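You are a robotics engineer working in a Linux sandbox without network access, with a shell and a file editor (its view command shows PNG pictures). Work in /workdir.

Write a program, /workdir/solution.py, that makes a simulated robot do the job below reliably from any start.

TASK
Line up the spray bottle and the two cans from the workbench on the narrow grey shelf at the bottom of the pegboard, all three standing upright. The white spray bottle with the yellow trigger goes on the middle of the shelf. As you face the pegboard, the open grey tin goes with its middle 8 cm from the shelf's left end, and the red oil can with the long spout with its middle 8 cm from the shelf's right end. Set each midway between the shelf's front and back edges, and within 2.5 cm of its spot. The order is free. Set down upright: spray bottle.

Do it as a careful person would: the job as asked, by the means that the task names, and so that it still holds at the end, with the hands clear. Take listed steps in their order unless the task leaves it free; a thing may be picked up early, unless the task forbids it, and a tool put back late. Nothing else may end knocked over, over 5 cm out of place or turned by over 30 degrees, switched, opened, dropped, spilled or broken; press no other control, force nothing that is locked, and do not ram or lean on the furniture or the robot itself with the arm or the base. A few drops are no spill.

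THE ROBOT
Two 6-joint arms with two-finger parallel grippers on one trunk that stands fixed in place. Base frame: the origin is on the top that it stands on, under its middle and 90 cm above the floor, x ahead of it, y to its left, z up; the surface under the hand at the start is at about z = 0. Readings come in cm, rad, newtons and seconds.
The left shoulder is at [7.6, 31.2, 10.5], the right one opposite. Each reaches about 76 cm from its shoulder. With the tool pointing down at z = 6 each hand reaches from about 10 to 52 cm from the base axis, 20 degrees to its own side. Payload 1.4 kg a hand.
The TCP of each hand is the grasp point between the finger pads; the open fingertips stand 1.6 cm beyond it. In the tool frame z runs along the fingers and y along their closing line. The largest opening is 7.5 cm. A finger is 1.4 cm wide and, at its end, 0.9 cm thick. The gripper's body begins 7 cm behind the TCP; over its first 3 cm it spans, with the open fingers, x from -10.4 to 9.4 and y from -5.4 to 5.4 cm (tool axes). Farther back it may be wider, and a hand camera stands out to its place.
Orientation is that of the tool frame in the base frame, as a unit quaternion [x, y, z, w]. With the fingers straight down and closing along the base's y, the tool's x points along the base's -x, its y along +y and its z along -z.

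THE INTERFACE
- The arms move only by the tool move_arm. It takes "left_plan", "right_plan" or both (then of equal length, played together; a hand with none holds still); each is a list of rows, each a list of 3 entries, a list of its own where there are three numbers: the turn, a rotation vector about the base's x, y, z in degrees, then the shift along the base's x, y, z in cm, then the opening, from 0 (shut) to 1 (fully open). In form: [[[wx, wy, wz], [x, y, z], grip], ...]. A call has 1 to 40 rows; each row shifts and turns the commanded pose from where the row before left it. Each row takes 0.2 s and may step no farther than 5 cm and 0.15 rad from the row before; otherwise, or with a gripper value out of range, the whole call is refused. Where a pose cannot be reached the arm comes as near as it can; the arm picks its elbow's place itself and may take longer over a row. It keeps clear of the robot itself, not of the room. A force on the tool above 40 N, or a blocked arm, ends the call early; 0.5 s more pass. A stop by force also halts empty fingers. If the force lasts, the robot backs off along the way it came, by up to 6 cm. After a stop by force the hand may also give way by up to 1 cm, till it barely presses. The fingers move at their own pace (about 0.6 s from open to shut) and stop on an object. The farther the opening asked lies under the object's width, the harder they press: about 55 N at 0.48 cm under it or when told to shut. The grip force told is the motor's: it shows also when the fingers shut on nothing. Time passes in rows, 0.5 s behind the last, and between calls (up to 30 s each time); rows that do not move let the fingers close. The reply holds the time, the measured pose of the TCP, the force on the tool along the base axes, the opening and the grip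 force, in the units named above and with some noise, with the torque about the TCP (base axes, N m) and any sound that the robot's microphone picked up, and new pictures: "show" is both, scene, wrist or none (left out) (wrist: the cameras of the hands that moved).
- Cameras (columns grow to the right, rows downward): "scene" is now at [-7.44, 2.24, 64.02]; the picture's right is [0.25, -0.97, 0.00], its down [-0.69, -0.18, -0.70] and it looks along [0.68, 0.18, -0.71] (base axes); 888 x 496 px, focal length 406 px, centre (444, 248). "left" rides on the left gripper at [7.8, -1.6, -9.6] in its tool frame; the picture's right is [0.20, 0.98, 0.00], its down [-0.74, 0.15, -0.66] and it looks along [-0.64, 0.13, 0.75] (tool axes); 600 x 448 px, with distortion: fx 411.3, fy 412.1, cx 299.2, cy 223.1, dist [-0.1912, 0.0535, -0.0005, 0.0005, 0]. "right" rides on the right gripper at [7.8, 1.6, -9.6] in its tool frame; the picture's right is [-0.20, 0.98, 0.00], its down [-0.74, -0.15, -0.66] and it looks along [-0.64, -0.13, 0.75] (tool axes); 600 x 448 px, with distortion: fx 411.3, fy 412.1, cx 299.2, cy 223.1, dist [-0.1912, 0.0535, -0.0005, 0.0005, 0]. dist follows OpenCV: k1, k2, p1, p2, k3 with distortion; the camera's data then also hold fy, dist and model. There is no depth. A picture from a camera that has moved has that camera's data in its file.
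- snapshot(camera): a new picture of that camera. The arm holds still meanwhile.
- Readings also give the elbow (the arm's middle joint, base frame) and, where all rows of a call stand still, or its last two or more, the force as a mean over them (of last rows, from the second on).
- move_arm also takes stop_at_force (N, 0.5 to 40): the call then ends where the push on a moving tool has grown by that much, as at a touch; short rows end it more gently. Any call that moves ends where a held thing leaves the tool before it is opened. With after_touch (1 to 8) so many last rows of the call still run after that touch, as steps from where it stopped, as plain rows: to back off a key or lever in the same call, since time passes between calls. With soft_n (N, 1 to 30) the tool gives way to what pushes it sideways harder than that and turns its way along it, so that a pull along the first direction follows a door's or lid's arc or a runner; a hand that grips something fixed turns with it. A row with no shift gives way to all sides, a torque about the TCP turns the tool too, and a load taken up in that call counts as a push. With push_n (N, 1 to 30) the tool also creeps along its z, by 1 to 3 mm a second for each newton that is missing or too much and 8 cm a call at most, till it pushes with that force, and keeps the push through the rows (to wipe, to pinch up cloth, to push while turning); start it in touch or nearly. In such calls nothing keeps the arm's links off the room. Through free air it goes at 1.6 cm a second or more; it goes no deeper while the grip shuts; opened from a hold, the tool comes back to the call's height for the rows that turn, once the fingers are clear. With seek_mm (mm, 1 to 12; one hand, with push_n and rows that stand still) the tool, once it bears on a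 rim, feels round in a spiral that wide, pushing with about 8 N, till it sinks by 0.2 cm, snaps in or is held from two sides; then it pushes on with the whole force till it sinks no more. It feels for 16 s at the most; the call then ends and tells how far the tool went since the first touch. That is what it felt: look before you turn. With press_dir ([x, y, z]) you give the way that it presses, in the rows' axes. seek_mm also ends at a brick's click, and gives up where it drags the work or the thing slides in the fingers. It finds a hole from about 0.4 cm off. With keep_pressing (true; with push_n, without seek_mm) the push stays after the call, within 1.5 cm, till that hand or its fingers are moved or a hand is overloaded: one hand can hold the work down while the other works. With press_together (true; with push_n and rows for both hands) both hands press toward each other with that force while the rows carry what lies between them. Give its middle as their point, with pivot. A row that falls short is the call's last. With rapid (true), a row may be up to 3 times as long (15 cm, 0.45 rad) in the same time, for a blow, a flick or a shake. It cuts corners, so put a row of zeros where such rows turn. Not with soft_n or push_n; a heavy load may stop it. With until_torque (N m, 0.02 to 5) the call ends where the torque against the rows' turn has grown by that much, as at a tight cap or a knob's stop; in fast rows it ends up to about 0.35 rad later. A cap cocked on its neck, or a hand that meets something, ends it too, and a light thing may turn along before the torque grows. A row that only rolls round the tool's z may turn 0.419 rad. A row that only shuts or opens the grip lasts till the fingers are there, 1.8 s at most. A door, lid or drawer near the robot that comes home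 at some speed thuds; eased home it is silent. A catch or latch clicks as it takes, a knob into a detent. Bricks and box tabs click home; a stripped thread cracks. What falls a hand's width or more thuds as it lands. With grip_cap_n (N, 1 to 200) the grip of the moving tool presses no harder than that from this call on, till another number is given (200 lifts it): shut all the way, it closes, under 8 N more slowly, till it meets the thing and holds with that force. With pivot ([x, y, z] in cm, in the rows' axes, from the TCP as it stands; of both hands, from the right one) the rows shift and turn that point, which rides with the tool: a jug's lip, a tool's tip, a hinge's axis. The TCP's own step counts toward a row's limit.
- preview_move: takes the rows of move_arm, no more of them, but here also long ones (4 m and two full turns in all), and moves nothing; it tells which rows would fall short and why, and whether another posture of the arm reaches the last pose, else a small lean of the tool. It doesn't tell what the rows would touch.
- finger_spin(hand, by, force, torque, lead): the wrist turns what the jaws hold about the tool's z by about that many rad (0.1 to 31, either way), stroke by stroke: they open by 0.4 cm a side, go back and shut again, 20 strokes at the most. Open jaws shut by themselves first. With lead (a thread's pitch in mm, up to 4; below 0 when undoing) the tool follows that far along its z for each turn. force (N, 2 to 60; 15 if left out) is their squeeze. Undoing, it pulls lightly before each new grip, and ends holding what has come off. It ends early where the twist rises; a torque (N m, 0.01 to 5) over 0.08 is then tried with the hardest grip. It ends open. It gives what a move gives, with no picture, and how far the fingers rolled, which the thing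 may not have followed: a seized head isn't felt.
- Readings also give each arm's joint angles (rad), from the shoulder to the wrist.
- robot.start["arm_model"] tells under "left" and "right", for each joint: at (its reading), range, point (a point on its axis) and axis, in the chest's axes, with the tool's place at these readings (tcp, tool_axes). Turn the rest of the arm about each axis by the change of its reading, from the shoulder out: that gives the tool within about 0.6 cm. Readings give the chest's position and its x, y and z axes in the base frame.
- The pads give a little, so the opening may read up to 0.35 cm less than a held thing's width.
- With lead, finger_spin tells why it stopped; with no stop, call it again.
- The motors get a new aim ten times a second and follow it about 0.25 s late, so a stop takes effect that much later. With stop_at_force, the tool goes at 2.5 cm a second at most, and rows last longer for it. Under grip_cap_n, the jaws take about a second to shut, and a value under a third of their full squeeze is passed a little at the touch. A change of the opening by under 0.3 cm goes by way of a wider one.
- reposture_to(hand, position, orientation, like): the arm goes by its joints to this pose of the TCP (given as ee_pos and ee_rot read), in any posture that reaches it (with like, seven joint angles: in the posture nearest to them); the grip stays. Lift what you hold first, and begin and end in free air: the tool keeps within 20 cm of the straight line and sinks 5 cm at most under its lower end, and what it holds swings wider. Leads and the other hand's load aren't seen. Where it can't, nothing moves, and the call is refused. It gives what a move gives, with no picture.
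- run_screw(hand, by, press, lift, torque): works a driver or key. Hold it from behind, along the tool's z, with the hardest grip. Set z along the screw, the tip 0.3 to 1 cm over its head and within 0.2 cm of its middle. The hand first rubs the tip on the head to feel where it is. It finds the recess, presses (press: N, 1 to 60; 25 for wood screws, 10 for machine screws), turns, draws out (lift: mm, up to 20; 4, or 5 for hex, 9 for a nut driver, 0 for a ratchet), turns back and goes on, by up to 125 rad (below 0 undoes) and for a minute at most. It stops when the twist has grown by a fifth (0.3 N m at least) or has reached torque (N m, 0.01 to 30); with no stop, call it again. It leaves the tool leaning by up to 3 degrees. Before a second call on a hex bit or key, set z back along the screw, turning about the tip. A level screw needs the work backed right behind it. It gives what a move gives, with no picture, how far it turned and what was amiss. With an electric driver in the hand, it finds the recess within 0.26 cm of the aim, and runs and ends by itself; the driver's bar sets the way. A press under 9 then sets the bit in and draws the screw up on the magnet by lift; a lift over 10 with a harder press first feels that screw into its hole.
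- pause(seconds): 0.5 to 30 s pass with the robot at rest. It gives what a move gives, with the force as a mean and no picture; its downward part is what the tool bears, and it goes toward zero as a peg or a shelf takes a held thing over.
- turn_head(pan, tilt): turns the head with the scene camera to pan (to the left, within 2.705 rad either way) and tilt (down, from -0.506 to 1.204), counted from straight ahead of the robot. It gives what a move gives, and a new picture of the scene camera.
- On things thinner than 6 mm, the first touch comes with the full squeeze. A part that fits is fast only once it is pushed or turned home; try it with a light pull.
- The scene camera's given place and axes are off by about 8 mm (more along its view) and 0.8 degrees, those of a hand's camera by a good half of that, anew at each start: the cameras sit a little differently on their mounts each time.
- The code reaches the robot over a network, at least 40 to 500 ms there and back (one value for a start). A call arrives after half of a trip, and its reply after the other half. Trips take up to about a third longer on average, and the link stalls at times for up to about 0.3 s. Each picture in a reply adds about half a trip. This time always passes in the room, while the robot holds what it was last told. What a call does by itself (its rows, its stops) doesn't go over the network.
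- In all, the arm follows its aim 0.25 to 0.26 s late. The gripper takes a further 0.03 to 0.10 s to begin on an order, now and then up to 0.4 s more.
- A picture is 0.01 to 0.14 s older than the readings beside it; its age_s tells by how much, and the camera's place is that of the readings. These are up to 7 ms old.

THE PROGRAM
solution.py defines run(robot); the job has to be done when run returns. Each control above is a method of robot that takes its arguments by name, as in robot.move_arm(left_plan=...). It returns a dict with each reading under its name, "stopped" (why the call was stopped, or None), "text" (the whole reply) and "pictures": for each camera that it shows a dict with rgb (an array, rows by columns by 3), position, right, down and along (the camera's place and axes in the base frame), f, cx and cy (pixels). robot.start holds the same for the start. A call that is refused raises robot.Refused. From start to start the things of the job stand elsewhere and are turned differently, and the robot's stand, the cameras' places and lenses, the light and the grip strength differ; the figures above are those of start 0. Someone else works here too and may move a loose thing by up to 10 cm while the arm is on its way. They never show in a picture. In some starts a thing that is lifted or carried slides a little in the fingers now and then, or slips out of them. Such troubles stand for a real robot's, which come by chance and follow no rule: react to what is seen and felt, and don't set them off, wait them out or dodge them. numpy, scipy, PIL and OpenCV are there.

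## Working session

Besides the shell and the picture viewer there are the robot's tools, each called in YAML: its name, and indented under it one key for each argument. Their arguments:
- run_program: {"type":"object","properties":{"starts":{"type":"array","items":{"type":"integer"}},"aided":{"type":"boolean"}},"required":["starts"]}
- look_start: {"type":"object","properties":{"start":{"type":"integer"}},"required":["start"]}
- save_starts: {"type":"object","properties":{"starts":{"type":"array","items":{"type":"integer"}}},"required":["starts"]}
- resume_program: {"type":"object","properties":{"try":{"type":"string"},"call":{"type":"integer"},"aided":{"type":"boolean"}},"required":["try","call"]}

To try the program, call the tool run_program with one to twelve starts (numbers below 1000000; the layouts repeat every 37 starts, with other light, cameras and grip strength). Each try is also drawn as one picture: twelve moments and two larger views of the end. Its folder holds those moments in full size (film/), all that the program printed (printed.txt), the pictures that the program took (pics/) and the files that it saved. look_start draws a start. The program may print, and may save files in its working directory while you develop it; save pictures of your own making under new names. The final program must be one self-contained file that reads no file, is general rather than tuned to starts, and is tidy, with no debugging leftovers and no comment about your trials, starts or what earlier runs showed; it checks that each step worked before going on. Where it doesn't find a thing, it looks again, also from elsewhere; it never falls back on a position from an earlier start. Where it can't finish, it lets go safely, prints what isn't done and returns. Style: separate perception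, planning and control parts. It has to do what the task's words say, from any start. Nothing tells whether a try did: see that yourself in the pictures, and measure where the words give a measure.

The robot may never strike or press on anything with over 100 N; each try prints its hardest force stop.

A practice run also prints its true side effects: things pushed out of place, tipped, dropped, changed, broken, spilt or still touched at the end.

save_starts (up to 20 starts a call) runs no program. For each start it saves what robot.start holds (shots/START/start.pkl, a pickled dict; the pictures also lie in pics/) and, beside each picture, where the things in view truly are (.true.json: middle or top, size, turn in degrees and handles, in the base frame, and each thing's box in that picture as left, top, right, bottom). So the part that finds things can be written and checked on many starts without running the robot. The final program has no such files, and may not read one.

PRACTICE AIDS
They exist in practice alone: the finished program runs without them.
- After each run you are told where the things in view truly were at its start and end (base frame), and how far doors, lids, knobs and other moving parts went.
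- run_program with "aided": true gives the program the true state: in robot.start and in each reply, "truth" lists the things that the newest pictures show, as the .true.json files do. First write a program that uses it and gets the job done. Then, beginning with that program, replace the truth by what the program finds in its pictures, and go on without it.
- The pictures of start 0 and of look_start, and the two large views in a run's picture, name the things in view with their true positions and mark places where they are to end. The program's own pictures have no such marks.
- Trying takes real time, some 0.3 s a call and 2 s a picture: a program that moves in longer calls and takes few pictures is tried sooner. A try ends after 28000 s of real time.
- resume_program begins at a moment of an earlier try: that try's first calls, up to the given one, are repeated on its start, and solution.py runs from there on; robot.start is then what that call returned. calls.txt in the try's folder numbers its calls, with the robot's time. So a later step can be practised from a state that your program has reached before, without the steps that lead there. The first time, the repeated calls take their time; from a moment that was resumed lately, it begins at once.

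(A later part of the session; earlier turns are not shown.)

View /workdir/runs/036_start176/film.png

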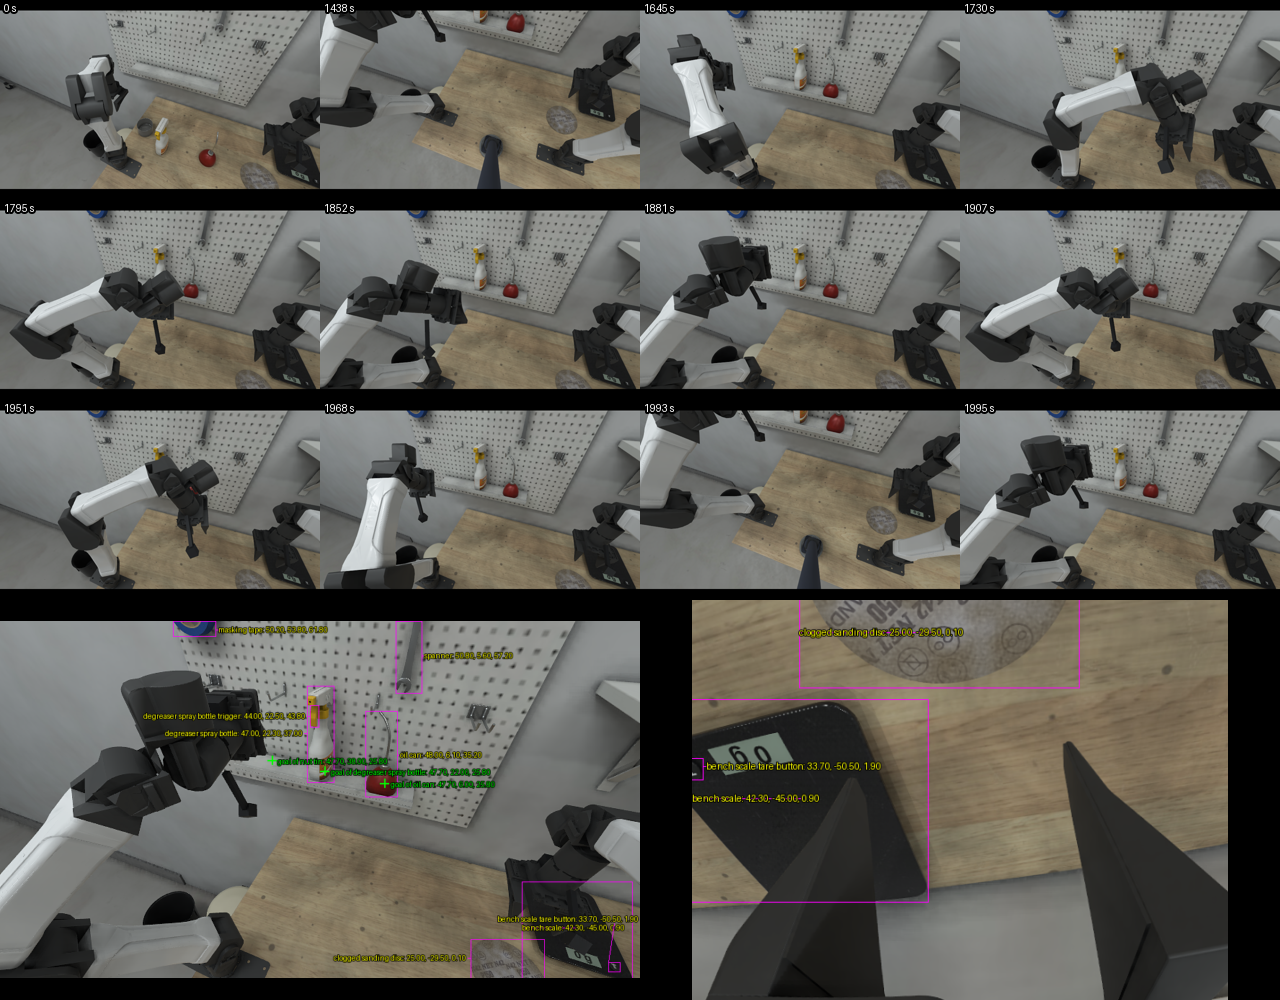

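```bash
cd /workdir; wc -l parts/*.py; cat mk.sh; cat parts/10_base.py
```

```text
  434 parts/10_base.py
  185 parts/20_see.py
  243 parts/22_fit.py
  256 parts/24_world.py
  492 parts/30_plan.py
  108 parts/40_hand.py
  278 parts/50_job.py
 1996 total
#!/bin/sh
cd /workdir; cat parts/*.py "$@" > solution.py; OMP_NUM_THREADS=1 python -c "import solution"; rm -rf __pycache__
"""Line up the tin, the spray bottle and the oil can on the pegboard's shelf.

The file has four parts: models (shapes and kinematics), perception, planning
and control.  Lengths are in cm and angles in rad.  Poses are 4 x 4 matrices in
the base frame.  The pegboard's grid of holes is the common reference of the
head camera and the hand camera.
"""
import copy
import itertools
from collections import namedtuple
from contextlib import suppress

import cv2
import numpy as np
from scipy.ndimage import distance_transform_edt
from scipy.optimize import least_squares
from scipy.sparse import csr_matrix
from scipy.sparse.csgraph import dijkstra
from scipy.spatial import cKDTree
from scipy.spatial.transform import Rotation

deg = np.radians
UP = np.array([0.0, 0.0, 1.0])


# =============================================================================
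# Models
# =============================================================================

def shift(offset):
    offset = np.asarray(offset, float)
    pose = np.tile(np.eye(4), offset.shape[:-1] + (1, 1))
    pose[..., :3, 3] = offset
    return pose


def turn(axis, angle):
    """Rotation about the x (0), y (1) or z (2) axis."""
    angle = np.asarray(angle, float)
    pose = np.tile(np.eye(4), angle.shape + (1, 1))
    a, b = (axis + 1) % 3, (axis + 2) % 3
    pose[..., a, a] = pose[..., b, b] = np.cos(angle)
    pose[..., b, a] = np.sin(angle)
    pose[..., a, b] = -pose[..., b, a]
    return pose


def rigid(rotation, position):
    pose = shift(position)
    pose[:3, :3] = rotation.as_matrix()
    return pose


def inverse(pose):
    back = shift(np.zeros(pose.shape[:-2] + (3,)))
    back[..., :3, :3] = np.swapaxes(pose[..., :3, :3], -1, -2)
    return back @ shift(-pose[..., :3, 3])


def apply(pose, points):
    return points @ np.swapaxes(pose[..., :3, :3], -1, -2) + pose[..., None, :3, 3]


def nudge(pose, step):
    """The pose shifted by step[:3] and turned about its origin by step[3:]."""
    moved = pose.copy()
    moved[:3, :3] = Rotation.from_rotvec(step[3:]).as_matrix() @ pose[:3, :3]
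    moved[:3, 3] += step[:3]
    return moved


def difference(pose, reference):
    """The step that nudges the reference onto the pose."""
    spin = Rotation.from_matrix(pose[:3, :3] @ reference[:3, :3].T)
    return np.r_[pose[:3, 3] - reference[:3, 3], spin.as_rotvec()]


def distance(pose, other):
    return np.linalg.norm(pose[..., :3, 3] - other[..., :3, 3], axis=-1)


def heading(pose):
    return np.arctan2(pose[..., 1, 0], pose[..., 0, 0])


def lean(pose):
    return np.arccos(np.clip(pose[..., 2, 2], -1, 1))


def wrap(angle):
    return (angle + np.pi) % (2 * np.pi) - np.pi


def unit(vectors):
    return vectors / np.maximum(np.linalg.norm(vectors, axis=-1, keepdims=True), 1e-9)


def tool_pose(coords):
    """Pose from x, y, z, heading, bank and pitch below the horizon."""
    coords = np.asarray(coords, float)
    return (shift(coords[..., :3]) @ turn(2, coords[..., 3]) @ turn(0, coords[..., 4])
            @ turn(1, coords[..., 5] + np.pi / 2))


def tool_coords(pose):
    level = (pose @ turn(1, -np.pi / 2))[..., :3, :3]
    return np.concatenate([pose[..., :3, 3], np.stack([
        np.arctan2(-level[..., 0, 1], level[..., 1, 1]),
        np.arcsin(np.clip(level[..., 2, 1], -1, 1)),
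        np.arctan2(-level[..., 2, 0], level[..., 2, 2])], -1)], -1)


# ---- The arm -----------------------------------------------------------------

FULL_OPENING = 7.5
WRIST_STIFFNESS = 1280.0    # N cm per rad

# Spheres (x, y, z, radius) that cover the links, each in its link's frame.
UPPER_ARM = np.array([[0, 0, z, 4.0] for z in (5, 10, 15, 20)]
                     + [[0, y, 26.4, 4.6] for y in (-2, 2)])
FOREARM = np.array([[-6.5, y, 4, 4.0] for y in (-2, 2)]
                   + [[-6, 0, z, 4.0] for z in (8.5, 12.5, 16.5, 20.5, 24.5)])
WRIST = np.array([[0, 0, 3.5, 4.0], [-4.5, 0, 7.2, 3.6], [-7.3, 0, 7.2, 3.6]])
PALM = np.array([[-4.4, 0, z, 3.3] for z in (-10.5, -13.5, -16.6)]
                + [[x, y, -7.9, 1.7] for x in (-7.7, -5.3, -2.9, -0.6)
                   for y in (-3.5, -1.2, 1.2, 3.5)])
HAND_CAMERA = np.array([[8.0, 1.7, -10.6, 1.8]]
                       + [[x, 0.2 * x, 0.2 * x - 12.3, 0.9] for x in (0.8, 2.5, 4.2, 5.9)])
# A finger's spheres (x, z, radius) lie against the plane of its pad.
FINGER = np.array([
    [0.4, 1.15, 0.5], [0.3, 0.3, 0.6], [-0.7, 0.2, 0.6], [0.2, -0.8, 0.7], [-1.0, -0.9, 0.7],
    [-2.2, -0.8, 0.7], [0.0, -2.2, 0.9], [-1.7, -2.3, 0.9], [-3.5, -2.0, 0.9], [-0.2, -3.7, 1.15],
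    [-2.6, -3.8, 1.15], [-5.2, -3.4, 1.15], [-0.3, -5.3, 1.3], [-2.6, -5.3, 1.3],
    [-4.9, -5.3, 1.3], [-7.1, -4.9, 1.3], [-9.1, -5.4, 1.3]])
# Cross-sections of a finger: z, its back and front x, and its thickness.
FINGER_SECTIONS = [(1.55, -0.5, 0.58, 0.27), (0.1, -1.76, 0.75, 0.4), (-1.3, -2.73, 0.83, 0.57),
                   (-5.0, -4.72, 0.96, 1.94), (-6.5, -6.2, 1.17, 1.94)]
FOOT_RADIUS = 5.5
# The robot keeps these points at the hand camera farther from the arm's foot than their size asks for.
GUARDED, GUARD_HEIGHT, GUARD_RADIUS = np.linspace([6.5, -1.4, 0], [11.2, -1.8, -10.3], 5), 6.1, 8.7
HEAD_POST, POST_RADIUS = np.array([[0, 0, 0], [-6.5, 0, 65.0]]), 3.5


def finger_spheres(opening):
    x, z, radius = FINGER.T
    return np.vstack([np.c_[x, side * (opening / 2 + radius), z, radius] for side in (-1, 1)])


class Arm:
    """Kinematics of one arm.  Its joint angles are zero with the arm straight up."""

    JOINTS = [0, 1, 3, 4, 5, 6]
    STRAIGHT = np.array([0, 0, 0, 0, np.pi / 2, 0])

    def __init__(self, start, side):
        self.side = side
        model = start["arm_model"][side]
        at, axes, points, ranges = (np.array(model[key], float)[self.JOINTS]
                                    for key in ("at", "axis", "point", "range"))
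        mirror = np.sign(axes[0, 2])
        self.signs = np.array([mirror, 1, 1, 1, mirror, mirror])
        self.limits = np.sort(self.signs * (ranges.T - self.STRAIGHT), axis=0)
        pose, places = shift(start["chest position"]), []
        for angle, axis, point in zip(self.STRAIGHT - at, unit(axes), points):
            places.append(apply(pose, point)[0])
            pose = pose @ rigid(Rotation.from_rotvec(angle * axis), point) @ shift(-point)
        foot, shoulder, elbow, wrist, cross, roll = places
        self.foot = foot * [1, 1, 0]
        cross = np.r_[roll[:2], cross[2]]
        chain = [self.foot, shoulder, elbow, wrist, cross, apply(pose, np.array(model["tcp"]))[0]]
        self.links = np.diff(chain, axis=0) * [1, 0, 1]
        self.palm = np.vstack([PALM, HAND_CAMERA * [1, mirror, 1, 1]])
        # The true arm differs from the read one by a shift of its foot and by joint offsets.
        self.error = np.zeros(9)

    def read_joints(self, reading):
        angles = np.array(reading[self.side + "_joint angles"])[self.JOINTS]
        return self.signs * (angles - self.STRAIGHT)

    def read_pose(self, reading):
        return rigid(Rotation.from_quat(reading[self.side + "_ee_rot"]),
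                     reading[self.side + "_ee_pos"])

    def frames(self, joints):
        """Frames of upper arm, forearm, wrist and tool."""
        q = np.moveaxis(joints, -1, 0)
        upper = shift(self.foot) @ turn(2, q[0]) @ shift(self.links[0]) @ turn(1, q[1])
        fore = upper @ shift(self.links[1]) @ turn(1, q[2])
        wrist = fore @ shift(self.links[2]) @ turn(1, q[3])
        tool = wrist @ shift(self.links[3]) @ turn(0, q[4]) @ turn(2, q[5]) @ shift(self.links[4])
        return upper, fore, wrist, tool

    def solve(self, pose):
        """Joint angles for tool poses, and whether the arm is long enough."""
        cross = (pose @ shift(-self.links[4]))[..., :3, 3] - self.foot
        swing = np.arctan2(cross[..., 1], cross[..., 0])
        local = turn(2, -swing) @ pose
        dip = np.arctan2(local[..., 0, 2], local[..., 2, 2]) % (2 * np.pi)
        out = (np.hypot(cross[..., 0], cross[..., 1]) - self.links[0, 0]
               - self.links[3, 2] * np.sin(dip))
        high = cross[..., 2] - self.links[0, 2] - self.links[3, 2] * np.cos(dip)
        upper, fore = np.linalg.norm(self.links[1:3], axis=1)
        cosine = (out ** 2 + high ** 2 - upper ** 2 - fore ** 2) / (2 * upper * fore)
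        bend = np.arccos(np.clip(cosine, -1, 1))
        shoulder = (np.arctan2(out, high)
                    - np.arctan2(fore * np.sin(bend), upper + fore * np.cos(bend)))
        elbow = bend - np.arctan2(self.links[2, 0], self.links[2, 2])
        joints = np.stack([swing, shoulder, elbow, dip - shoulder - elbow,
                           -np.arcsin(np.clip(local[..., 1, 2], -1, 1)),
                           np.arctan2(local[..., 1, 0], local[..., 1, 1])], -1)
        return joints, np.abs(cosine) < np.cos(0.25)

    def true_frames(self, joints, error=None):
        error = self.error if error is None else error
        return [shift(error[:3]) @ frame for frame in self.frames(joints + error[3:])]

    def true_pose(self, read_pose, error=None):
        return self.true_frames(self.solve(read_pose)[0], error)[-1]

    def joints_for(self, pose):
        """Joint readings that put the tool truly at the poses, and their slack to the limits."""
        joints, reached = self.solve(shift(-self.error[:3]) @ pose)
        joints = joints - self.error[3:]
        slack = np.minimum(joints - self.limits[0], self.limits[1] - joints).min(-1)
        return joints, np.where(reached, slack, -1.0)

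    def sag(self, joints, weight):
        """How far the soft joints of the wrist give under a weight in the hand."""
        _, _, wrist, tool = self.frames(joints)
        lever, give = tool[..., :3, 3] - wrist[..., :3, 3], np.zeros(joints.shape)
        give[..., 3] = np.cross(lever, wrist[..., :3, 1])[..., 2]
        give[..., 4] = np.cross(lever - self.links[3, 2] * wrist[..., :3, 2], wrist[..., :3, 0])[..., 2]
        return give * weight / WRIST_STIFFNESS

    def hand_spheres(self, opening):
        return np.vstack([self.palm, finger_spheres(opening)])

    def spheres(self, joints, opening):
        """Centres and radii of the spheres that cover the arm; the hand's come last."""
        parts = UPPER_ARM, FOREARM, WRIST, self.hand_spheres(opening)
        centres = [apply(frame, part[:, :3]) for frame, part in zip(self.true_frames(joints), parts)]
        return np.concatenate(centres, -2), np.concatenate([part[:, 3] for part in parts])

    def pieces(self, reading):
        """The spheres that cover the arm at a reading, in groups with a convex outline."""
        centres, radii = self.spheres(self.read_joints(reading), reading[self.side + "_grip_width"])
        ends = np.cumsum([len(UPPER_ARM), len(FOREARM), len(WRIST), 3, len(PALM) - 3,
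                          len(HAND_CAMERA), len(FINGER)])
        foot = self.foot + np.outer([2, self.links[0, 2]], UP), np.full(2, FOOT_RADIUS - 1)
        return list(zip(np.split(centres, ends), np.split(radii, ends))) + [foot]


# ---- The pegboard and what is fixed around it ----------------------------------
# Board frame: on the bench under the middle of the board's face, x into the board.

HOLE_PITCH = 2.54
HOLE_COLUMNS, HOLE_ROWS = 32, 24
FIRST_HOLE = np.array([-15.5 * HOLE_PITCH, 16.28])
SHELF_LENGTH, SHELF_DEPTH, SHELF_TOP, LIP_TOP = 48.0, 9.8, 25.8, 27.2
BENCH_LEFT_END = 13.0

# Boxes as (x from, x to, y from, y to, z from, z to).
SHELF = np.array([[-SHELF_DEPTH, 0, -SHELF_LENGTH / 2, SHELF_LENGTH / 2, 25.0, SHELF_TOP],
                  [-SHELF_DEPTH, 0.2 - SHELF_DEPTH, -SHELF_LENGTH / 2, SHELF_LENGTH / 2, 25.0, LIP_TOP]])
SUPPORTS = np.vstack([SHELF, [[0, 100, -40, 40, 15, 77],                # board
                              [1, 100, -200, 200, 0, 200]]])            # wall
FITTINGS = np.array([[-8.5, 0, 11.1, 11.7, 44.5, 47.1],                 # lower hooks
                     [-8.5, 0, -11.7, -11.1, 44.5, 47.1],
                     [-8.5, 0, 29.5, 34.0, 44.0, 47.1],
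                     [-8.5, 0, -34.0, -29.5, 44.0, 47.1],
                     [-10.5, 0, -34.0, 34.0, 64.0, 68.0],               # upper hooks
                     [-2.6, -1.2, -18.1, -14.9, 48.4, 66.0],            # spanner
                     [-6.0, 0, 26.0, 38.0, 55.0, 68.0],                 # roll of tape
                     [-22.0, 1, -200, -44.0, 50.0, 60.0],               # wall shelf
                     [-19.5, -1.5, -78.5, -55.5, 0, 2.2]])              # bench scale


def on_shelf(pose):
    return pose[..., 2, 3] > SHELF_TOP / 2


def standing(pose):
    return lean(pose) < deg(45)


def surface_under(poses):
    """The places on the shelf or the bench under poses."""
    places = poses[..., :3, 3].copy()
    places[..., 2] = SHELF_TOP * on_shelf(poses)
    return shift(places)


def stood_up(pose):
    """The pose made upright on the shelf or the bench."""
    return surface_under(pose) @ turn(2, heading(pose))


def box_distance(points, boxes, limit):
    """Distance of each point from the nearest box, up to a limit; negative inside."""
    points = np.ascontiguousarray(np.moveaxis(points, -1, 0), np.float32)
    flat = points.reshape(3, -1)
    near = ((boxes[:, 0::2] < flat.max(1) + limit) & (boxes[:, 1::2] > flat.min(1) - limit)).all(1)
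    nearest = np.full(points.shape[1:], limit, np.float32)
    for box in boxes[near].astype(np.float32):
        x, y, z = (np.maximum(box[2 * k] - points[k], points[k] - box[2 * k + 1]) for k in range(3))
        outside = np.sqrt(np.maximum(x, 0) ** 2 + np.maximum(y, 0) ** 2 + np.maximum(z, 0) ** 2)
        nearest = np.minimum(nearest, outside + np.minimum(np.maximum(np.maximum(x, y), z), 0))
    return nearest


# ---- The things ----------------------------------------------------------------
# A thing's frame lies in the middle of its foot.  It is made of convex parts, and
# a part is a stack of closed rings of points.

Part = namedtuple("Part", "colour rings")


def loft(colour, profile, count=32):
    """Part from rows of z, the half axes of an oval, and how much it bulges toward a rectangle."""
    angles = np.linspace(0, 2 * np.pi, count, endpoint=False)
    return Part(colour, np.array([
        np.c_[np.c_[a * np.cos(angles), b * np.sin(angles)] * (1 + bulge * np.sin(2 * angles[:, None]) ** 2),
              np.full(count, z)] for z, a, b, bulge in profile]))


def lathe(colour, profile, count=32):
    """Part from rows of z and radius."""
    return loft(colour, [(z, radius, radius, 0) for z, radius in profile], count)


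def slab(colour, outline, width):
    """Part from an outline in x and z, and a width in y."""
    x, z = np.array(outline, float).T
    return Part(colour, np.array([np.c_[x, np.full(len(x), y), z] for y in (-width / 2, width / 2)]))


def tube(colour, path):
    """Parts along rows of x, z and radius."""
    path = np.array(path, float)
    along = unit(np.gradient(path[:, :2], axis=0))
    angles = np.linspace(0, 2 * np.pi, 8, endpoint=False)
    rings = np.array([np.c_[x + r * dz * np.cos(angles), r * np.sin(angles), z - r * dx * np.cos(angles)]
                      for (x, z, r), (dx, dz) in zip(path, along)])
    return [Part(colour, rings[k:k + 2]) for k in range(len(path) - 1)]


def finger_parts(opening):
    fingers = np.array([[[(x, side * (opening / 2 + y), z)
                          for x, y in ((back, 0), (front, 0), (front, thickness), (back, thickness))]
                         for z, back, front, thickness in FINGER_SECTIONS] for side in (-1, 1)])
    return [Part("dark", rings[k:k + 2]) for rings in fingers for k in range(len(rings) - 1)]


def box_points(box, count=2):
    """The corners of a box's cross-section at some places along y."""
    return np.array(list(itertools.product(box[0:2], np.linspace(*box[2:4], count), box[4:6])), float)


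def thin_out(points, spacing):
    return points[np.unique(np.round(points / spacing), axis=0, return_index=True)[1]]


def skin(rings, open_top):
    """Points that cover a part's surface closely."""
    def subdivide(rows):
        counts = np.ceil(np.linalg.norm(np.diff(rows, axis=0), axis=-1).max(-1) / 0.2).astype(int)
        return np.concatenate([np.linspace(a, b, n + 1) for a, b, n in zip(rows, rows[1:], counts)])

    middles = np.broadcast_to(rings.mean(1, keepdims=True), rings.shape)
    sheet = subdivide(np.concatenate([middles[:1], rings] + ([] if open_top else [middles[-1:]])))
    sheet = np.swapaxes(sheet, 0, 1)
    return subdivide(np.concatenate([sheet, sheet[:1]])).reshape(-1, 3)


class Thing:
    """A thing of the job: its spot along the shelf, weight, centre of mass, shape and ways to lie."""

    CELL, REACH = 0.4, 9.0

    def __init__(self, name, spot, weight, balance, rolls, parts, open_top=False):
        self.name, self.spot, self.weight, self.parts = name, spot, weight, parts
        self.points = thin_out(np.vstack([skin(part.rings, open_top) for part in parts
                                          if len(part.rings) > 1]), 0.25)
        self.outline = thin_out(self.points, 1.8)
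        self.height = self.points[:, 2].max()
        self.middle = self.height / 2 * UP
        self.corner = self.points.min(0) - self.REACH
        free = np.ones(self.cells(self.points.max(0) + self.REACH) + 1, bool)
        free[tuple(self.cells(self.points).T)] = False
        self.field = distance_transform_edt(free, self.CELL).astype(np.float32)
        self.lying = np.array([self.on_side(deg(roll), balance) for roll in rolls])

    def lowered(self, poses):
        """The poses, moved up or down till the thing just touches z = 0."""
        return shift(-apply(poses, self.points)[..., 2].min(-1)[..., None] * UP) @ poses

    def on_side(self, roll, balance):
        """How the thing comes to lie with its middle over the origin, at a roll about its axis."""
        poses = self.lowered(turn(1, deg(np.arange(80, 125))) @ turn(2, roll))
        pose = poses[np.argmin(apply(poses, [balance * UP])[:, 0, 2])]
        return shift(-apply(pose, self.middle)[0] * [1, 1, 0]) @ pose

    def cells(self, points):
        return np.rint((points - self.corner) / self.CELL).astype(int)

    def gap(self, points):
        """Distance of points, given in the thing's frame, from its surface."""
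        cells = np.moveaxis(self.cells(points), -1, 0)
        return self.field.flat[np.ravel_multi_index(cells, self.field.shape, mode="clip")]


END_SPOT = SHELF_LENGTH / 2 - 8.0
TIN = Thing("grey tin", END_SPOT, 1.0, 2.5, [0], [
    lathe("grey", [(0, 4.28), (6.05, 4.25)], 48),
    lathe("hollow", [(6.05, 4.25)], 48)], open_top=True)
BOTTLE = Thing("spray bottle", 0.0, 5.3, 8.3, [0, 90, 180, 270], [
    loft("white", [(0, 3.8, 2.25, 0.08), (0.5, 4.0, 2.62, 0.08), (7.6, 4.0, 2.62, 0.08),
                   (8.8, 3.8, 2.35, 0.08), (11.0, 2.4, 1.9, 0.04), (13.4, 1.47, 1.47, 0)]),
    lathe("white", [(13.4, 1.35), (15.95, 1.35)]),
    lathe("yellow", [(15.95, 1.6), (18.0, 1.6)]),
    lathe("yellow", [(18.0, 1.05), (19.2, 1.05)]),
    slab("white", [(-4.35, 20.35), (-0.9, 19.2), (3.65, 19.2), (3.0, 21.4), (2.3, 21.85),
                   (-4.35, 22.3)], 2.3),
    slab("white", [(1.45, 19.2), (3.25, 18.1), (4.0, 18.3), (3.65, 19.2)], 2.3),
    slab("yellow", [(-5.65, 20.55), (-4.4, 20.55), (-4.4, 22.0), (-5.65, 22.0)], 1.47),
    slab("yellow", [(-4.05, 19.9), (-4.55, 17.6), (-3.95, 17.6), (-3.45, 19.8)], 1.25),
    slab("yellow", [(-4.55, 17.6), (-4.3, 15.5), (-3.85, 15.5), (-3.95, 17.6)], 1.25)])
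OIL_CAN = Thing("oil can", -END_SPOT, 0.9, 2.8, range(0, 360, 60), [
    lathe("red", [(0, 3.83), (0.3, 3.88), (1.2, 3.8), (2.2, 3.62), (3.2, 3.3), (4.0, 3.0), (4.7, 2.5),
                  (5.3, 1.98), (6.05, 0.92)]),
    lathe("steel", [(6.05, 1.18), (6.8, 1.18)], 16),
    *tube("steel", [(0, 6.8, 0.27), (0, 11.0, 0.27), (0.15, 13.5, 0.23), (0.85, 15.7, 0.2),
                    (2.1, 17.5, 0.18), (3.9, 18.7, 0.13)])])
THINGS = (TIN, BOTTLE, OIL_CAN)
```

```bash
cd /workdir; cat parts/24_world.py
```

```text
# ---- What is known of the scene ------------------------------------------------

# How far off the arm's foot and joints may be at first, and how much that changes on a long move.
ARM_DOUBT = np.r_[1.0, 1.0, 0.4, deg([1.5, 1.0, 1.0, 1.5, 2.0, 3.0])]
ARM_DRIFT = np.r_[0.1, 0.1, 0.1, deg([0.3, 0.4, 0.4, 0.7, 0.9, 1.3])]
MOUNT_DOUBT = np.r_[0.3, 0.3, 0.55, deg([0.45, 0.45, 0.5])]
HOLE_NOISE = np.r_[0.05, 0.05, 0.05, deg([0.1, 0.1, 0.1])]
FINGER_RAIL = [-9.0, 1.0, -5.8, 5.8, -8.0, -6.4]
SURE_FIT, GOOD_FIT, POOR_FIT = 0.72, 0.62, 0.45
FAINT_FIT = 0.35            # enough for the white bottle close up before the white board
PARTLY_SEEN, WELL_SEEN = 0.35, 0.55
# A short and a long slide in the fingers: down, across the pads and along them, and the turns about these.
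UPRIGHT_SLIDES = [0.7, 0.25, 0.2, 0.02, 0.05, 0.02], [1.8, 0.3, 0.5, 0.04, 0.2, 0.04]
WALL_SLIDES = [0.5, 0.25, 0.5, 0.02, 0.05, 0.02], [1.5, 0.3, 1.5, 0.04, 0.2, 0.04]
BOARD_SEARCH = shift([55.0, 30.0, 0.0])     # the middle of where the board is looked for


def error_slopes(pose_of, error):
    """How a pose changes with each of the arm's errors."""
    return np.array([difference(pose_of(error + 1e-4 * step), pose_of(error))
                     for step in np.eye(len(error))]).T / 1e-4


class World:
    """The poses of the board and the things, and the errors of the arm and its camera."""

    def __init__(self, start):
        self.arm, self.idle_arm = Arm(start, "left"), Arm(start, "right")
        self.idle_spheres = np.vstack([np.c_[piece] for piece in self.idle_arm.pieces(start)])
        self.board, self.poses = None, {}
        self.vain_grasps = []       # tool poses at which the hand did not get hold of a thing
        self.head_error = np.eye(4)
        self.mount = None
        self.arm_covariance, self.last_joints = np.diag(ARM_DOUBT ** 2), None
        self.whites = {}

    def tool(self, reading):
        return self.arm.true_pose(self.arm.read_pose(reading))

    def tool_doubt(self, reading):
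        """How far off the tool's pose may be, as a shift and a turn in the base frame."""
        joints = self.arm.read_joints(reading)
        slopes = error_slopes(lambda error: self.arm.true_frames(joints, error)[-1], self.arm.error)
        return np.sqrt(np.diag(slopes @ self.arm_covariance @ slopes.T))

    def recount_holes(self):
        """Let the next picture of the hand camera decide anew which hole is which."""
        self.arm_covariance[:3, :3] += np.diag(ARM_DOUBT[:3] ** 2)

    def gauge(self, name, view, leeway=0.0):
        white = board_white(view, inverse(self.board) @ view.pose)
        if white is None:
            white = self.whites.get(name, np.full(3, 1.2 * np.median(view.rgb)))
        self.whites[name] = white
        return Gauge(view, white, leeway)

    def head_gauge(self, reading):
        """The head camera's picture, lined up with the board; None while the board is not found."""
        picture = reading["pictures"]["scene"]
        told = camera_pose(picture)
        view = View(picture, told @ self.head_error)
        for centres, radii in self.arm.pieces(reading) + self.idle_arm.pieces(reading):
            view.hide(centres, radii + 0.5)
        if self.board is None:
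            found = register(view, inverse(BOARD_SEARCH) @ view.pose, (10, 1.5))
            if found is None:
                return None
            board = told @ inverse(found[0])
            ground = apply(board, found[0][:3, 3] * [1, 1, 0] + [35, 10, 0])[0]
            self.board = turn(2, heading(board))
            self.board[:2, 3] = (ground - apply(self.board, found[0][:3, 3] + [35, 10, 0])[0])[:2]
        else:
            found = register(view, inverse(self.board) @ view.pose, (0.6, 0.6))
        if found is not None and found[2] >= 60:
            view.pose = self.board @ found[0]
            self.head_error = inverse(told) @ view.pose
        return self.gauge("scene", view)

    def calibrate_mount(self, reading):
        """Find how the hand camera sits on the gripper from the outline of the fingers."""
        picture = reading["pictures"][self.arm.side]
        told = inverse(self.arm.read_pose(reading)) @ camera_pose(picture)
        view = View(picture, told)
        view.hide(box_points(FINGER_RAIL), 0.6)
        gauge = Gauge(view, np.percentile(view.rgb, 70, axis=(0, 1)))
        fit = fit_shape(finger_parts(reading[self.arm.side + "_grip_width"]), np.eye(4), [gauge],
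                        MOUNT_DOUBT, told)
        self.mount = inverse(fit.pose) @ told if fit.quality > GOOD_FIT else told

    def hand_gauge(self, reading):
        """The hand camera's picture; the holes in it correct the arm's error."""
        view = View(reading["pictures"][self.arm.side], self.mount)
        view.hide(box_points(FINGER_RAIL), 0.15)
        for part in finger_parts(reading[self.arm.side + "_grip_width"]):
            view.hide(part.rings.reshape(-1, 3), 0.12)
        joints = self.arm.solve(self.arm.read_pose(reading))[0]
        if self.last_joints is not None:
            moved = np.linalg.norm(joints - self.last_joints)
            self.arm_covariance += np.diag(ARM_DRIFT ** 2) * min(1.0, 0.15 + moved)
        self.last_joints = joints

        def camera(error):
            return inverse(self.board) @ self.arm.true_frames(joints, error)[-1] @ self.mount

        expected = camera(self.arm.error)
        slopes = error_slopes(camera, self.arm.error)
        spread = slopes @ self.arm_covariance @ slopes.T
        view.pose = self.board @ expected
        clutter = sum(map(self.hulls, self.poses), self.box_hulls(SHELF) + self.box_hulls(FITTINGS))
        found = register(view, expected, np.sqrt(np.diag(spread)[1:3]) + 0.2, clutter)
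        if found is not None and found[2] >= 30:
            noise = np.linalg.inv(found[1]) + np.diag(HOLE_NOISE ** 2)
            gain = self.arm_covariance @ slopes.T @ np.linalg.inv(spread + noise)
            before = self.arm.error
            for _ in range(3):
                miss = difference(found[0], camera(self.arm.error))
                self.arm.error = before + gain @ (miss + slopes @ (self.arm.error - before))
            self.arm_covariance -= gain @ slopes @ self.arm_covariance
        view.pose = self.board @ camera(self.arm.error)
        return self.gauge(self.arm.side, view, leeway=0.5)

    def hulls(self, thing):
        return [apply(self.poses[thing], part.rings.reshape(-1, 3)) for part in thing.parts]

    def box_hulls(self, boxes):
        return [apply(self.board, box_points(box, 13)) for box in boxes]

    def screens(self, thing, pose, eye):
        """Hulls of the other things and of the shelf's parts that may stand before a thing."""
        middle = apply(pose, thing.middle)[0]
        away = np.linalg.norm((middle - eye)[:2])
        hulls = [hull for other, place in self.poses.items() for hull in self.hulls(other)
                 if other is not thing and np.linalg.norm((place[:3, 3] - eye)[:2]) < away]
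        depth, _, height = apply(inverse(self.board), middle)[0]
        plate, lip = self.box_hulls(SHELF)
        if (height > SHELF_TOP) != (eye[2] > SHELF_TOP):
            hulls += [plate, lip]
        elif depth > -SHELF_DEPTH:
            hulls.append(lip)
        return hulls

    def gauges_for(self, thing, pose, gauges):
        return [gauge.without(self.screens(thing, pose, gauge.view.pose[:3, 3])) for gauge in gauges]

    def settled(self, thing, pose):
        """The pose in which a thing rests, standing or lying, if it is near a given one."""
        if standing(pose):
            return stood_up(pose)
        points = apply(pose, thing.points)
        beyond = apply(inverse(self.board), points)[:, 1] > BENCH_LEFT_END
        return shift(-points[beyond == beyond.min(), 2].min() * UP) @ pose

    def fit_resting(self, thing, guess, gauges, doubt):
        """Fit a thing that rests near a guess.  On the shelf it may lean on the lip."""
        guess = anchor = self.settled(thing, guess)
        spread = [doubt, doubt, 0, 0, 0, 0.3 * doubt * (thing is not TIN)]
        if not standing(guess):
            anchor = shift(apply(guess, thing.middle)[0]) @ turn(2, heading(guess @ turn(1, -np.pi / 2)))
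            spread = [doubt, doubt, 0.3, 0.25 * doubt * (thing is not TIN), 0.06, 0.12 * doubt]
        elif on_shelf(guess):
            depth = (inverse(self.board) @ guess)[0, 3]
            guess = anchor = shift((-SHELF_DEPTH / 2 - depth) * self.board[:3, 0]) @ guess
            spread[2:5] = 0.15, 0.05, 0.05
        return fit_shape(thing.parts, guess, self.gauges_for(thing, guess, gauges), spread, anchor)

    def bench_places(self, spacing):
        x, y = np.mgrid[-56:-1:spacing, -50:BENCH_LEFT_END + 3:spacing].reshape(2, -1)
        places = apply(self.board, np.c_[x, y, 0 * x])
        return places[(np.linalg.norm(places - self.arm.foot, axis=1) > 2 * FOOT_RADIUS) & (places[:, 0] > 3)]

    def search_standing(self, thing, gauges, near=None):
        """The best fit of a thing that stands on the bench or on the shelf, anywhere or near a pose."""
        along = np.arange(2 - SHELF_LENGTH / 2, SHELF_LENGTH / 2 - 1)
        shelf = apply(self.board, np.c_[0 * along - SHELF_DEPTH / 2, along, 0 * along + SHELF_TOP])
        stances = turn(2, deg(np.arange(0, 360, 45 if thing is BOTTLE else 360)))
        fits = [NO_FIT]
        for places, count in ((self.bench_places(1.0), 3), (shelf, 1)):
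            if near is not None:
                places = places[np.linalg.norm(places - near[:3, 3], axis=1) < 12]
            fits += [self.fit_resting(thing, guess, gauges, 0.7) for gauge in gauges if len(places)
                     for guess in likely_places(thing.parts, stances, places, gauge, count)]
        best = max(fits, key=worth)
        if thing is TIN or best.quality < POOR_FIT:
            return best
        turned = best_turn(thing.parts[2:], best.pose, self.gauges_for(thing, best.pose, gauges))
        return self.fit_resting(thing, turned, gauges, 0.3)

    def search_lying(self, thing, gauges):
        """The best fit of a thing that has fallen over on the bench."""
        stances = (turn(2, deg(np.arange(0, 360, 10)))[:, None] @ thing.lying).reshape(-1, 4, 4)
        fits = [self.fit_resting(thing, guess, gauges, 0.9) for gauge in gauges
                for guess in likely_places(thing.parts, stances, self.bench_places(1.5), gauge, 6, blur=5)]
        return self.fit_resting(thing, max(fits, key=worth).pose, gauges, 0.5)

    def fits(self, thing, gauges, thorough):
        """Fits of a thing by ever wider searches: near where it was, anywhere, and fallen over."""
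        if thing in self.poses:
            yield self.search_standing(thing, gauges, self.poses[thing])
        if thorough:
            yield self.search_standing(thing, gauges)
            yield self.search_lying(thing, gauges)

    def search(self, thing, gauges, thorough):
        best = NO_FIT
        for fit in self.fits(thing, gauges, thorough):
            best = max(best, fit, key=worth)
            if best.quality > SURE_FIT and best.seen > WELL_SEEN:
                break
        return best

    def update(self, gauges, things, thorough=False):
        """Confirm, correct or look for each of the things.  Gives those that were not seen."""
        unseen = []
        for thing in things:
            fit = self.fit_resting(thing, self.poses[thing], gauges, 0.4) if thing in self.poses else NO_FIT
            if fit.seen < PARTLY_SEEN or fit.quality < GOOD_FIT:
                gone = fit.seen > PARTLY_SEEN and fit.quality < POOR_FIT
                fit = self.search(thing, gauges, thorough)
                if fit.seen < WELL_SEEN or fit.quality < GOOD_FIT:
                    unseen.append(thing)
                    if gone:
                        del self.poses[thing]
                    continue
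            self.poses[thing] = fit.pose
        return unseen

    def let_fall(self, thing):
        """Until it is seen again, a thing that left the fingers is taken to rest right below."""
        pose = self.poses[thing]
        over_shelf = (inverse(self.board) @ pose)[0, 3] > -SHELF_DEPTH
        self.poses[thing] = self.settled(thing, pose if over_shelf else shift(-pose[2, 3] * UP) @ pose)

    def sight(self, thing, guess, gauge, reading):
        """Fit a resting thing as the hand camera sees it, which takes up the tool's error too."""
        doubt = [0.4, 0.4, 0.1, 0.003, 0.003, 0.02] if standing(guess) else [0.6, 0.6, 0.3, 0.04, 0.04, 0.04]
        spread = np.hypot(self.tool_doubt(reading), doubt)
        anchor = shift(self.tool(reading)[:3, 3])
        return fit_shape(thing.parts, guess, self.gauges_for(thing, guess, [gauge]), spread, anchor)

    def sight_held(self, thing, grip, gauges, reading):
        """Fit a thing in the fingers; the grip counts as unchanged unless the hand's picture shows more."""
        tool = self.tool(reading)
        guess = tool @ inverse(grip)
        gauges = self.gauges_for(thing, guess, gauges)
        level = tool @ turn(1, -tool_coords(tool)[5])
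        near, far = (fit_shape(thing.parts, guess, gauges, spread, level)
                     for spread in (WALL_SLIDES if thing is TIN else UPRIGHT_SLIDES))
        better = far.quality > 1.15 * near.quality and far.quality * far.seen > near.quality * near.seen
        fit = far if better and far.quality > GOOD_FIT and far.seen > 0.2 else near
        view, shape = gauges[0].view, outline(thing.parts, guess, gauges[0].view)
        before, after = view.project(apply(np.stack([guess, fit.pose]), shape.points))
        moved = np.abs(((after - before) * shape.normals).sum(-1))[view.shows(before)]
        kept = judge(thing.parts, guess, gauges)
        return fit if moved.sum() >= 2.0 * len(moved) and fit.quality > kept.quality + 0.03 else kept
```

```bash
cd /workdir; cat parts/50_job.py
```

```text
HEAD_POSES = [(0.35, 0.7), (0.35, 1.1), (0.35, 0.45), (0.7, 0.7), (0.0, 0.7), (-0.4, 0.8)]
MOST_STEPS, MOST_MISHAPS, MOST_DELIVERIES, MOST_SEARCHES = 50, 14, 6, 3
LEG_STEPS = 11


class Job:
    """Fetches one thing after the other, and looks again after every step."""

    def __init__(self, robot):
        self.robot, self.world = robot, World(robot.start)
        self.hand = Hand(robot, self.world.arm)
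        self.transfer = None        # the transfer under way
        self.deliveries = 0         # how often the hand has set out with its present grip
        self.grip = None            # the tool's pose in the frame of the thing that it holds
        self.way_out = None         # where the tool goes straight to before it is free to travel

    # ---- Looking -----------------------------------------------------------------

    def turn_head(self, pan, tilt):
        self.hand.reading.update(self.robot.turn_head(pan=pan, tilt=tilt))
        return self.world.head_gauge(self.hand.reading)

    def find_board(self):
        if not any(self.turn_head(*pose) for pose in HEAD_POSES):
            raise Mishap("the pegboard was not found")

    def check_things(self, gauge):
        """Make sure that the things which are not in the hand still stand as they did."""
        before = {thing: pose for thing, pose in self.world.poses.items()
                  if self.grip is None or thing is not self.transfer.thing}
        self.world.update([gauge], before)
        for thing, pose in before.items():
            if thing not in self.world.poses or distance(pose, self.world.poses[thing]) > 1.2:
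                raise Mishap(f"the {thing.name} is not where it was thought to be")

    def check_grip(self, gauges):
        """Find how the thing lies in the fingers now.  True if it has slid enough to matter."""
        thing, before = self.transfer.thing, self.grip
        if self.hand.sensed("grip_width") < 0.15:
            self.grip = None
            self.hand.bear(0.0)
            self.world.let_fall(thing)
            raise Mishap(f"the {thing.name} is not in the fingers")
        if self.world.tool_doubt(self.hand.reading)[:3].max() > 0.35:
            gauges = gauges[:1]
        fit = self.world.sight_held(thing, self.grip, gauges, self.hand.reading)
        self.grip = inverse(fit.pose) @ self.hand.pose
        self.world.poses[thing] = fit.pose
        slide = np.abs(apply(inverse(before), thing.outline) - apply(inverse(self.grip), thing.outline)).max()
        return slide > 1.5 or secure(thing, before) != secure(thing, self.grip)

    def sight(self, rest, gauge):
        """Where the thing to be taken stands, as the hand camera sees it."""
        thing = self.transfer.thing
        fit = self.world.sight(thing, rest, gauge, self.hand.reading)
        if fit.quality < (FAINT_FIT if thing is BOTTLE else POOR_FIT) or fit.seen < 0.12:
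            raise Mishap(f"the hand camera does not show the {thing.name}")
        return fit.pose

    def look(self):
        """Look with both cameras; the hand's picture tells where the tool truly is."""
        if self.world.mount is None:
            return [None, self.world.head_gauge(self.hand.look("scene"))]
        reading = self.hand.look("both")
        if self.grip is not None:
            self.world.poses[self.transfer.thing] = self.hand.pose @ inverse(self.grip)
        return [self.world.hand_gauge(reading), self.world.head_gauge(reading)]

    def watch(self):
        """Look, and give up the present plan if anything has moved."""
        gauges = self.look()
        if self.grip is not None and self.check_grip(gauges):
            raise Mishap(f"the {self.transfer.thing.name} has slid in the fingers")
        self.check_things(gauges[1])
        return gauges

    def survey(self):
        """Go to a lookout and find the things from there; if need be, from other places too."""
        unseen = list(THINGS)
        for lookout in look_poses(self.world):
            self.travel(lookout, self.rise())
            if self.world.mount is None:
                self.world.calibrate_mount(self.hand.look("wrist"))
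            self.world.recount_holes()
            unseen = self.world.update(self.look()[1:], unseen, thorough=True)
            if not unseen:
                return
        for pose in HEAD_POSES[1:]:
            unseen = self.world.update([self.turn_head(*pose)], unseen, thorough=True)
            if not unseen:
                break
        self.turn_head(*HEAD_POSES[0])

    # ---- Moving ------------------------------------------------------------------

    def back_out(self):
        if self.way_out is not None:
            way_out, self.way_out = self.way_out, None
            self.hand.move(way_out, 0.7, 0.5)

    def rise(self):
        """Take the empty hand above whatever may stand unseen.  Gives the height that it clears."""
        self.back_out()
        way = plan_rise(Space(self.world, self.hand.opening), self.hand.pose, BOTTLE.height)
        if way is None:
            return 0.0
        if len(way) > 1:
            self.hand.follow(way[1:], 1.2)
        return BOTTLE.height

    def travel(self, goal, floor=0.0):
        """Go to a pose by a planned route, and look after every leg of it."""
        self.back_out()
        if self.grip is None:
            route = plan_route(Space(self.world, self.hand.opening, floor=floor), self.hand.pose, goal)
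        else:
            space = Space(self.world, self.transfer.hold.width, self.transfer.thing)
            route = plan_route(space, self.hand.pose, goal, inverse(self.grip))
        if not route:
            raise Mishap("no free way was found")
        for count, leg in enumerate(np.array_split(route, len(route) // LEG_STEPS + 1)):
            if count:
                self.watch()
            self.hand.follow(leg, 2.0 if self.grip is None else 1.5)
            self.hand.trim_command()
            self.hand.settle(leg[-1], 0.8)

    def pick(self):
        """Come to the thing, steering by the hand camera, and grip it."""
        world, hand, (_, thing, hold, grasp, _) = self.world, self.hand, self.transfer
        rest = world.poses[thing]
        world.vain_grasps.append(rest @ grasp)
        hand.set_opening(opening_at(hold, rest))
        entry = best_entries(Space(world, hand.opening, thing), rest[None], (rest @ grasp)[None])[0][0]
        self.travel(entry)
        approach = entry[:3, 3] - (rest @ grasp)[:3, 3]
        rest = self.sight(rest, self.watch()[0])
        for share in (1.0, 0.5, 0.0):
            for _ in range(3):
                self.way_out = shift(approach) @ rest @ grasp
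                hand.move(shift(share * approach) @ rest @ grasp, 0.8, 0.2)
                if share < 1:
                    rest = self.sight(rest, world.hand_gauge(hand.look("wrist")))
                if distance(shift(share * approach) @ rest @ grasp, hand.pose) < 0.3 + 0.4 * share:
                    break
        if distance(rest @ grasp, hand.pose) > 0.8:
            raise Mishap(f"the hand does not get to the {thing.name}")
        self.grip = inverse(rest) @ hand.pose
        hand.set_opening(0.0)
        self.check_grip([world.hand_gauge(hand.look("wrist"))])
        world.vain_grasps.clear()
        self.way_out = None
        hand.bear(thing.weight)
        hand.move(raised(world, world.poses[thing]) @ self.grip, 0.6, 0.4)

    def deliver(self):
        """Carry the held thing to its place, or else to the bench, set it down and let go."""
        world, hand, (_, thing, hold, _, _) = self.world, self.hand, self.transfer
        no_rest = Mishap(f"the {thing.name} cannot be set down as it is held")
        self.check_grip(self.look())
        rest, stance = plan_delivery(world, self.transfer, self.grip)
        if rest is None:
            raise no_rest
        spot = spot_under(rest)
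        self.travel(standing_off(world, rest) @ self.grip)
        self.watch()
        for stage in (standing_off, raised, hovering):
            for _ in range(4):
                if distance(stage(world, rest), world.poses[thing]) < (0.3 if stage is hovering else 0.7):
                    break
                rest = plan_rest(world, hold, self.grip, spot, stance, rest @ self.grip)
                if rest is None:
                    raise no_rest
                hand.move(stage(world, rest) @ self.grip, 0.6, 0.2)
                self.check_grip(self.look())
            self.way_out = None if stage is standing_off else raised(world, rest) @ self.grip
        if self.touch_down(rest) > 0.9:
            # It may sit on the lip, which it is clear of a little nearer to the board.
            rest = shift(0.8 * on_shelf(rest) * world.board[:3, 0]) @ rest
            hand.bear(thing.weight)
            hand.move(raised(world, rest) @ self.grip, 0.6, 0.3)
            if self.touch_down(rest) > 1.6:
                hand.bear(thing.weight)
                raise Mishap(f"the {thing.name} has not come down flat")
        self.release()

    def touch_down(self, rest):
        """Lower the held thing to a resting pose.  Gives how far above that its foot has stayed."""
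        thing, hand = self.transfer.thing, self.hand
        hand.follow([rest @ self.grip], 0.4)
        hand.bear(0.0)
        hand.follow([shift(-0.3 * UP) @ rest @ self.grip], 0.4)
        self.check_grip(self.look())
        foot = thing.parts[0].rings[0]
        return (apply(self.world.poses[thing], foot) - apply(rest, foot))[:, 2].max()

    def lower_in_place(self):
        """As a last resort, lower the held thing straight down till it bears, and let go."""
        thing = self.transfer.thing
        lowest = apply(self.hand.pose @ inverse(self.grip), thing.points)[:, 2].min()
        self.world.let_fall(thing)
        drop = lowest - surface_under(self.world.poses[thing])[2, 3]
        with suppress(Mishap):
            self.hand.follow([shift(-drop * UP) @ self.hand.pose], 0.5, stop_at_force=20)
        self.hand.bear(0.0)
        self.release()

    def release(self):
        world, hand, thing = self.world, self.hand, self.transfer.thing
        rest = world.settled(thing, world.poses[thing])
        hand.set_opening(opening_at(self.transfer.hold, rest))
        self.grip, world.poses[thing] = None, rest
        self.way_out = best_entries(Space(world, hand.opening, thing), rest[None], hand.pose[None])[0][0]

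    def put_away(self):
        """Set down on the bench what the hand holds, or else where it is."""
        spots = bench_spots(self.world)
        nearest = spots[np.argmin(distance(spots, self.hand.pose))]
        self.transfer = self.transfer._replace(target=nearest @ turn(2, heading(self.transfer.target)))
        with suppress(Mishap):
            self.deliver()
        if self.grip is not None:
            self.lower_in_place()

    def next_transfer(self):
        """Look over the things and choose what to move.  None if nothing is left that can be done."""
        for _ in range(MOST_SEARCHES):
            self.survey()
            things = [thing for thing in THINGS if not in_place(self.world, thing)]
            transfer = choose_transfer(self.world, [thing for thing in things if thing in self.world.poses])
            if transfer is not None or not things:
                return transfer
            print("Looking again: what is left is out of sight or out of reach.")
        return None

    def advance(self):
        """Do the next transfer, or the rest of the present one.  False if there is none."""
        if self.grip is None:
            self.transfer, self.deliveries = self.next_transfer(), 0
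            if self.transfer is None:
                return False
            self.pick()
        self.deliveries += 1
        if self.deliveries > MOST_DELIVERIES:
            self.put_away()
        else:
            self.deliver()
        return True

    def run(self):
        self.find_board()
        mishaps = 0
        for _ in range(MOST_STEPS):
            try:
                if not self.advance():
                    return
                mishaps = 0
            except Mishap as mishap:
                print(f"Looking again: {mishap}.")
                mishaps += 1
                if mishaps == MOST_MISHAPS:
                    break
        if self.grip is not None:
            self.put_away()
        self.survey()


def run(robot):
    job = Job(robot)
    try:
        job.run()
    except Mishap as mishap:
        print(f"Stopped: {mishap}.")
    for thing in THINGS:
        if not in_place(job.world, thing):
            print(f"Not done: the {thing.name} does not stand on its spot.")
```

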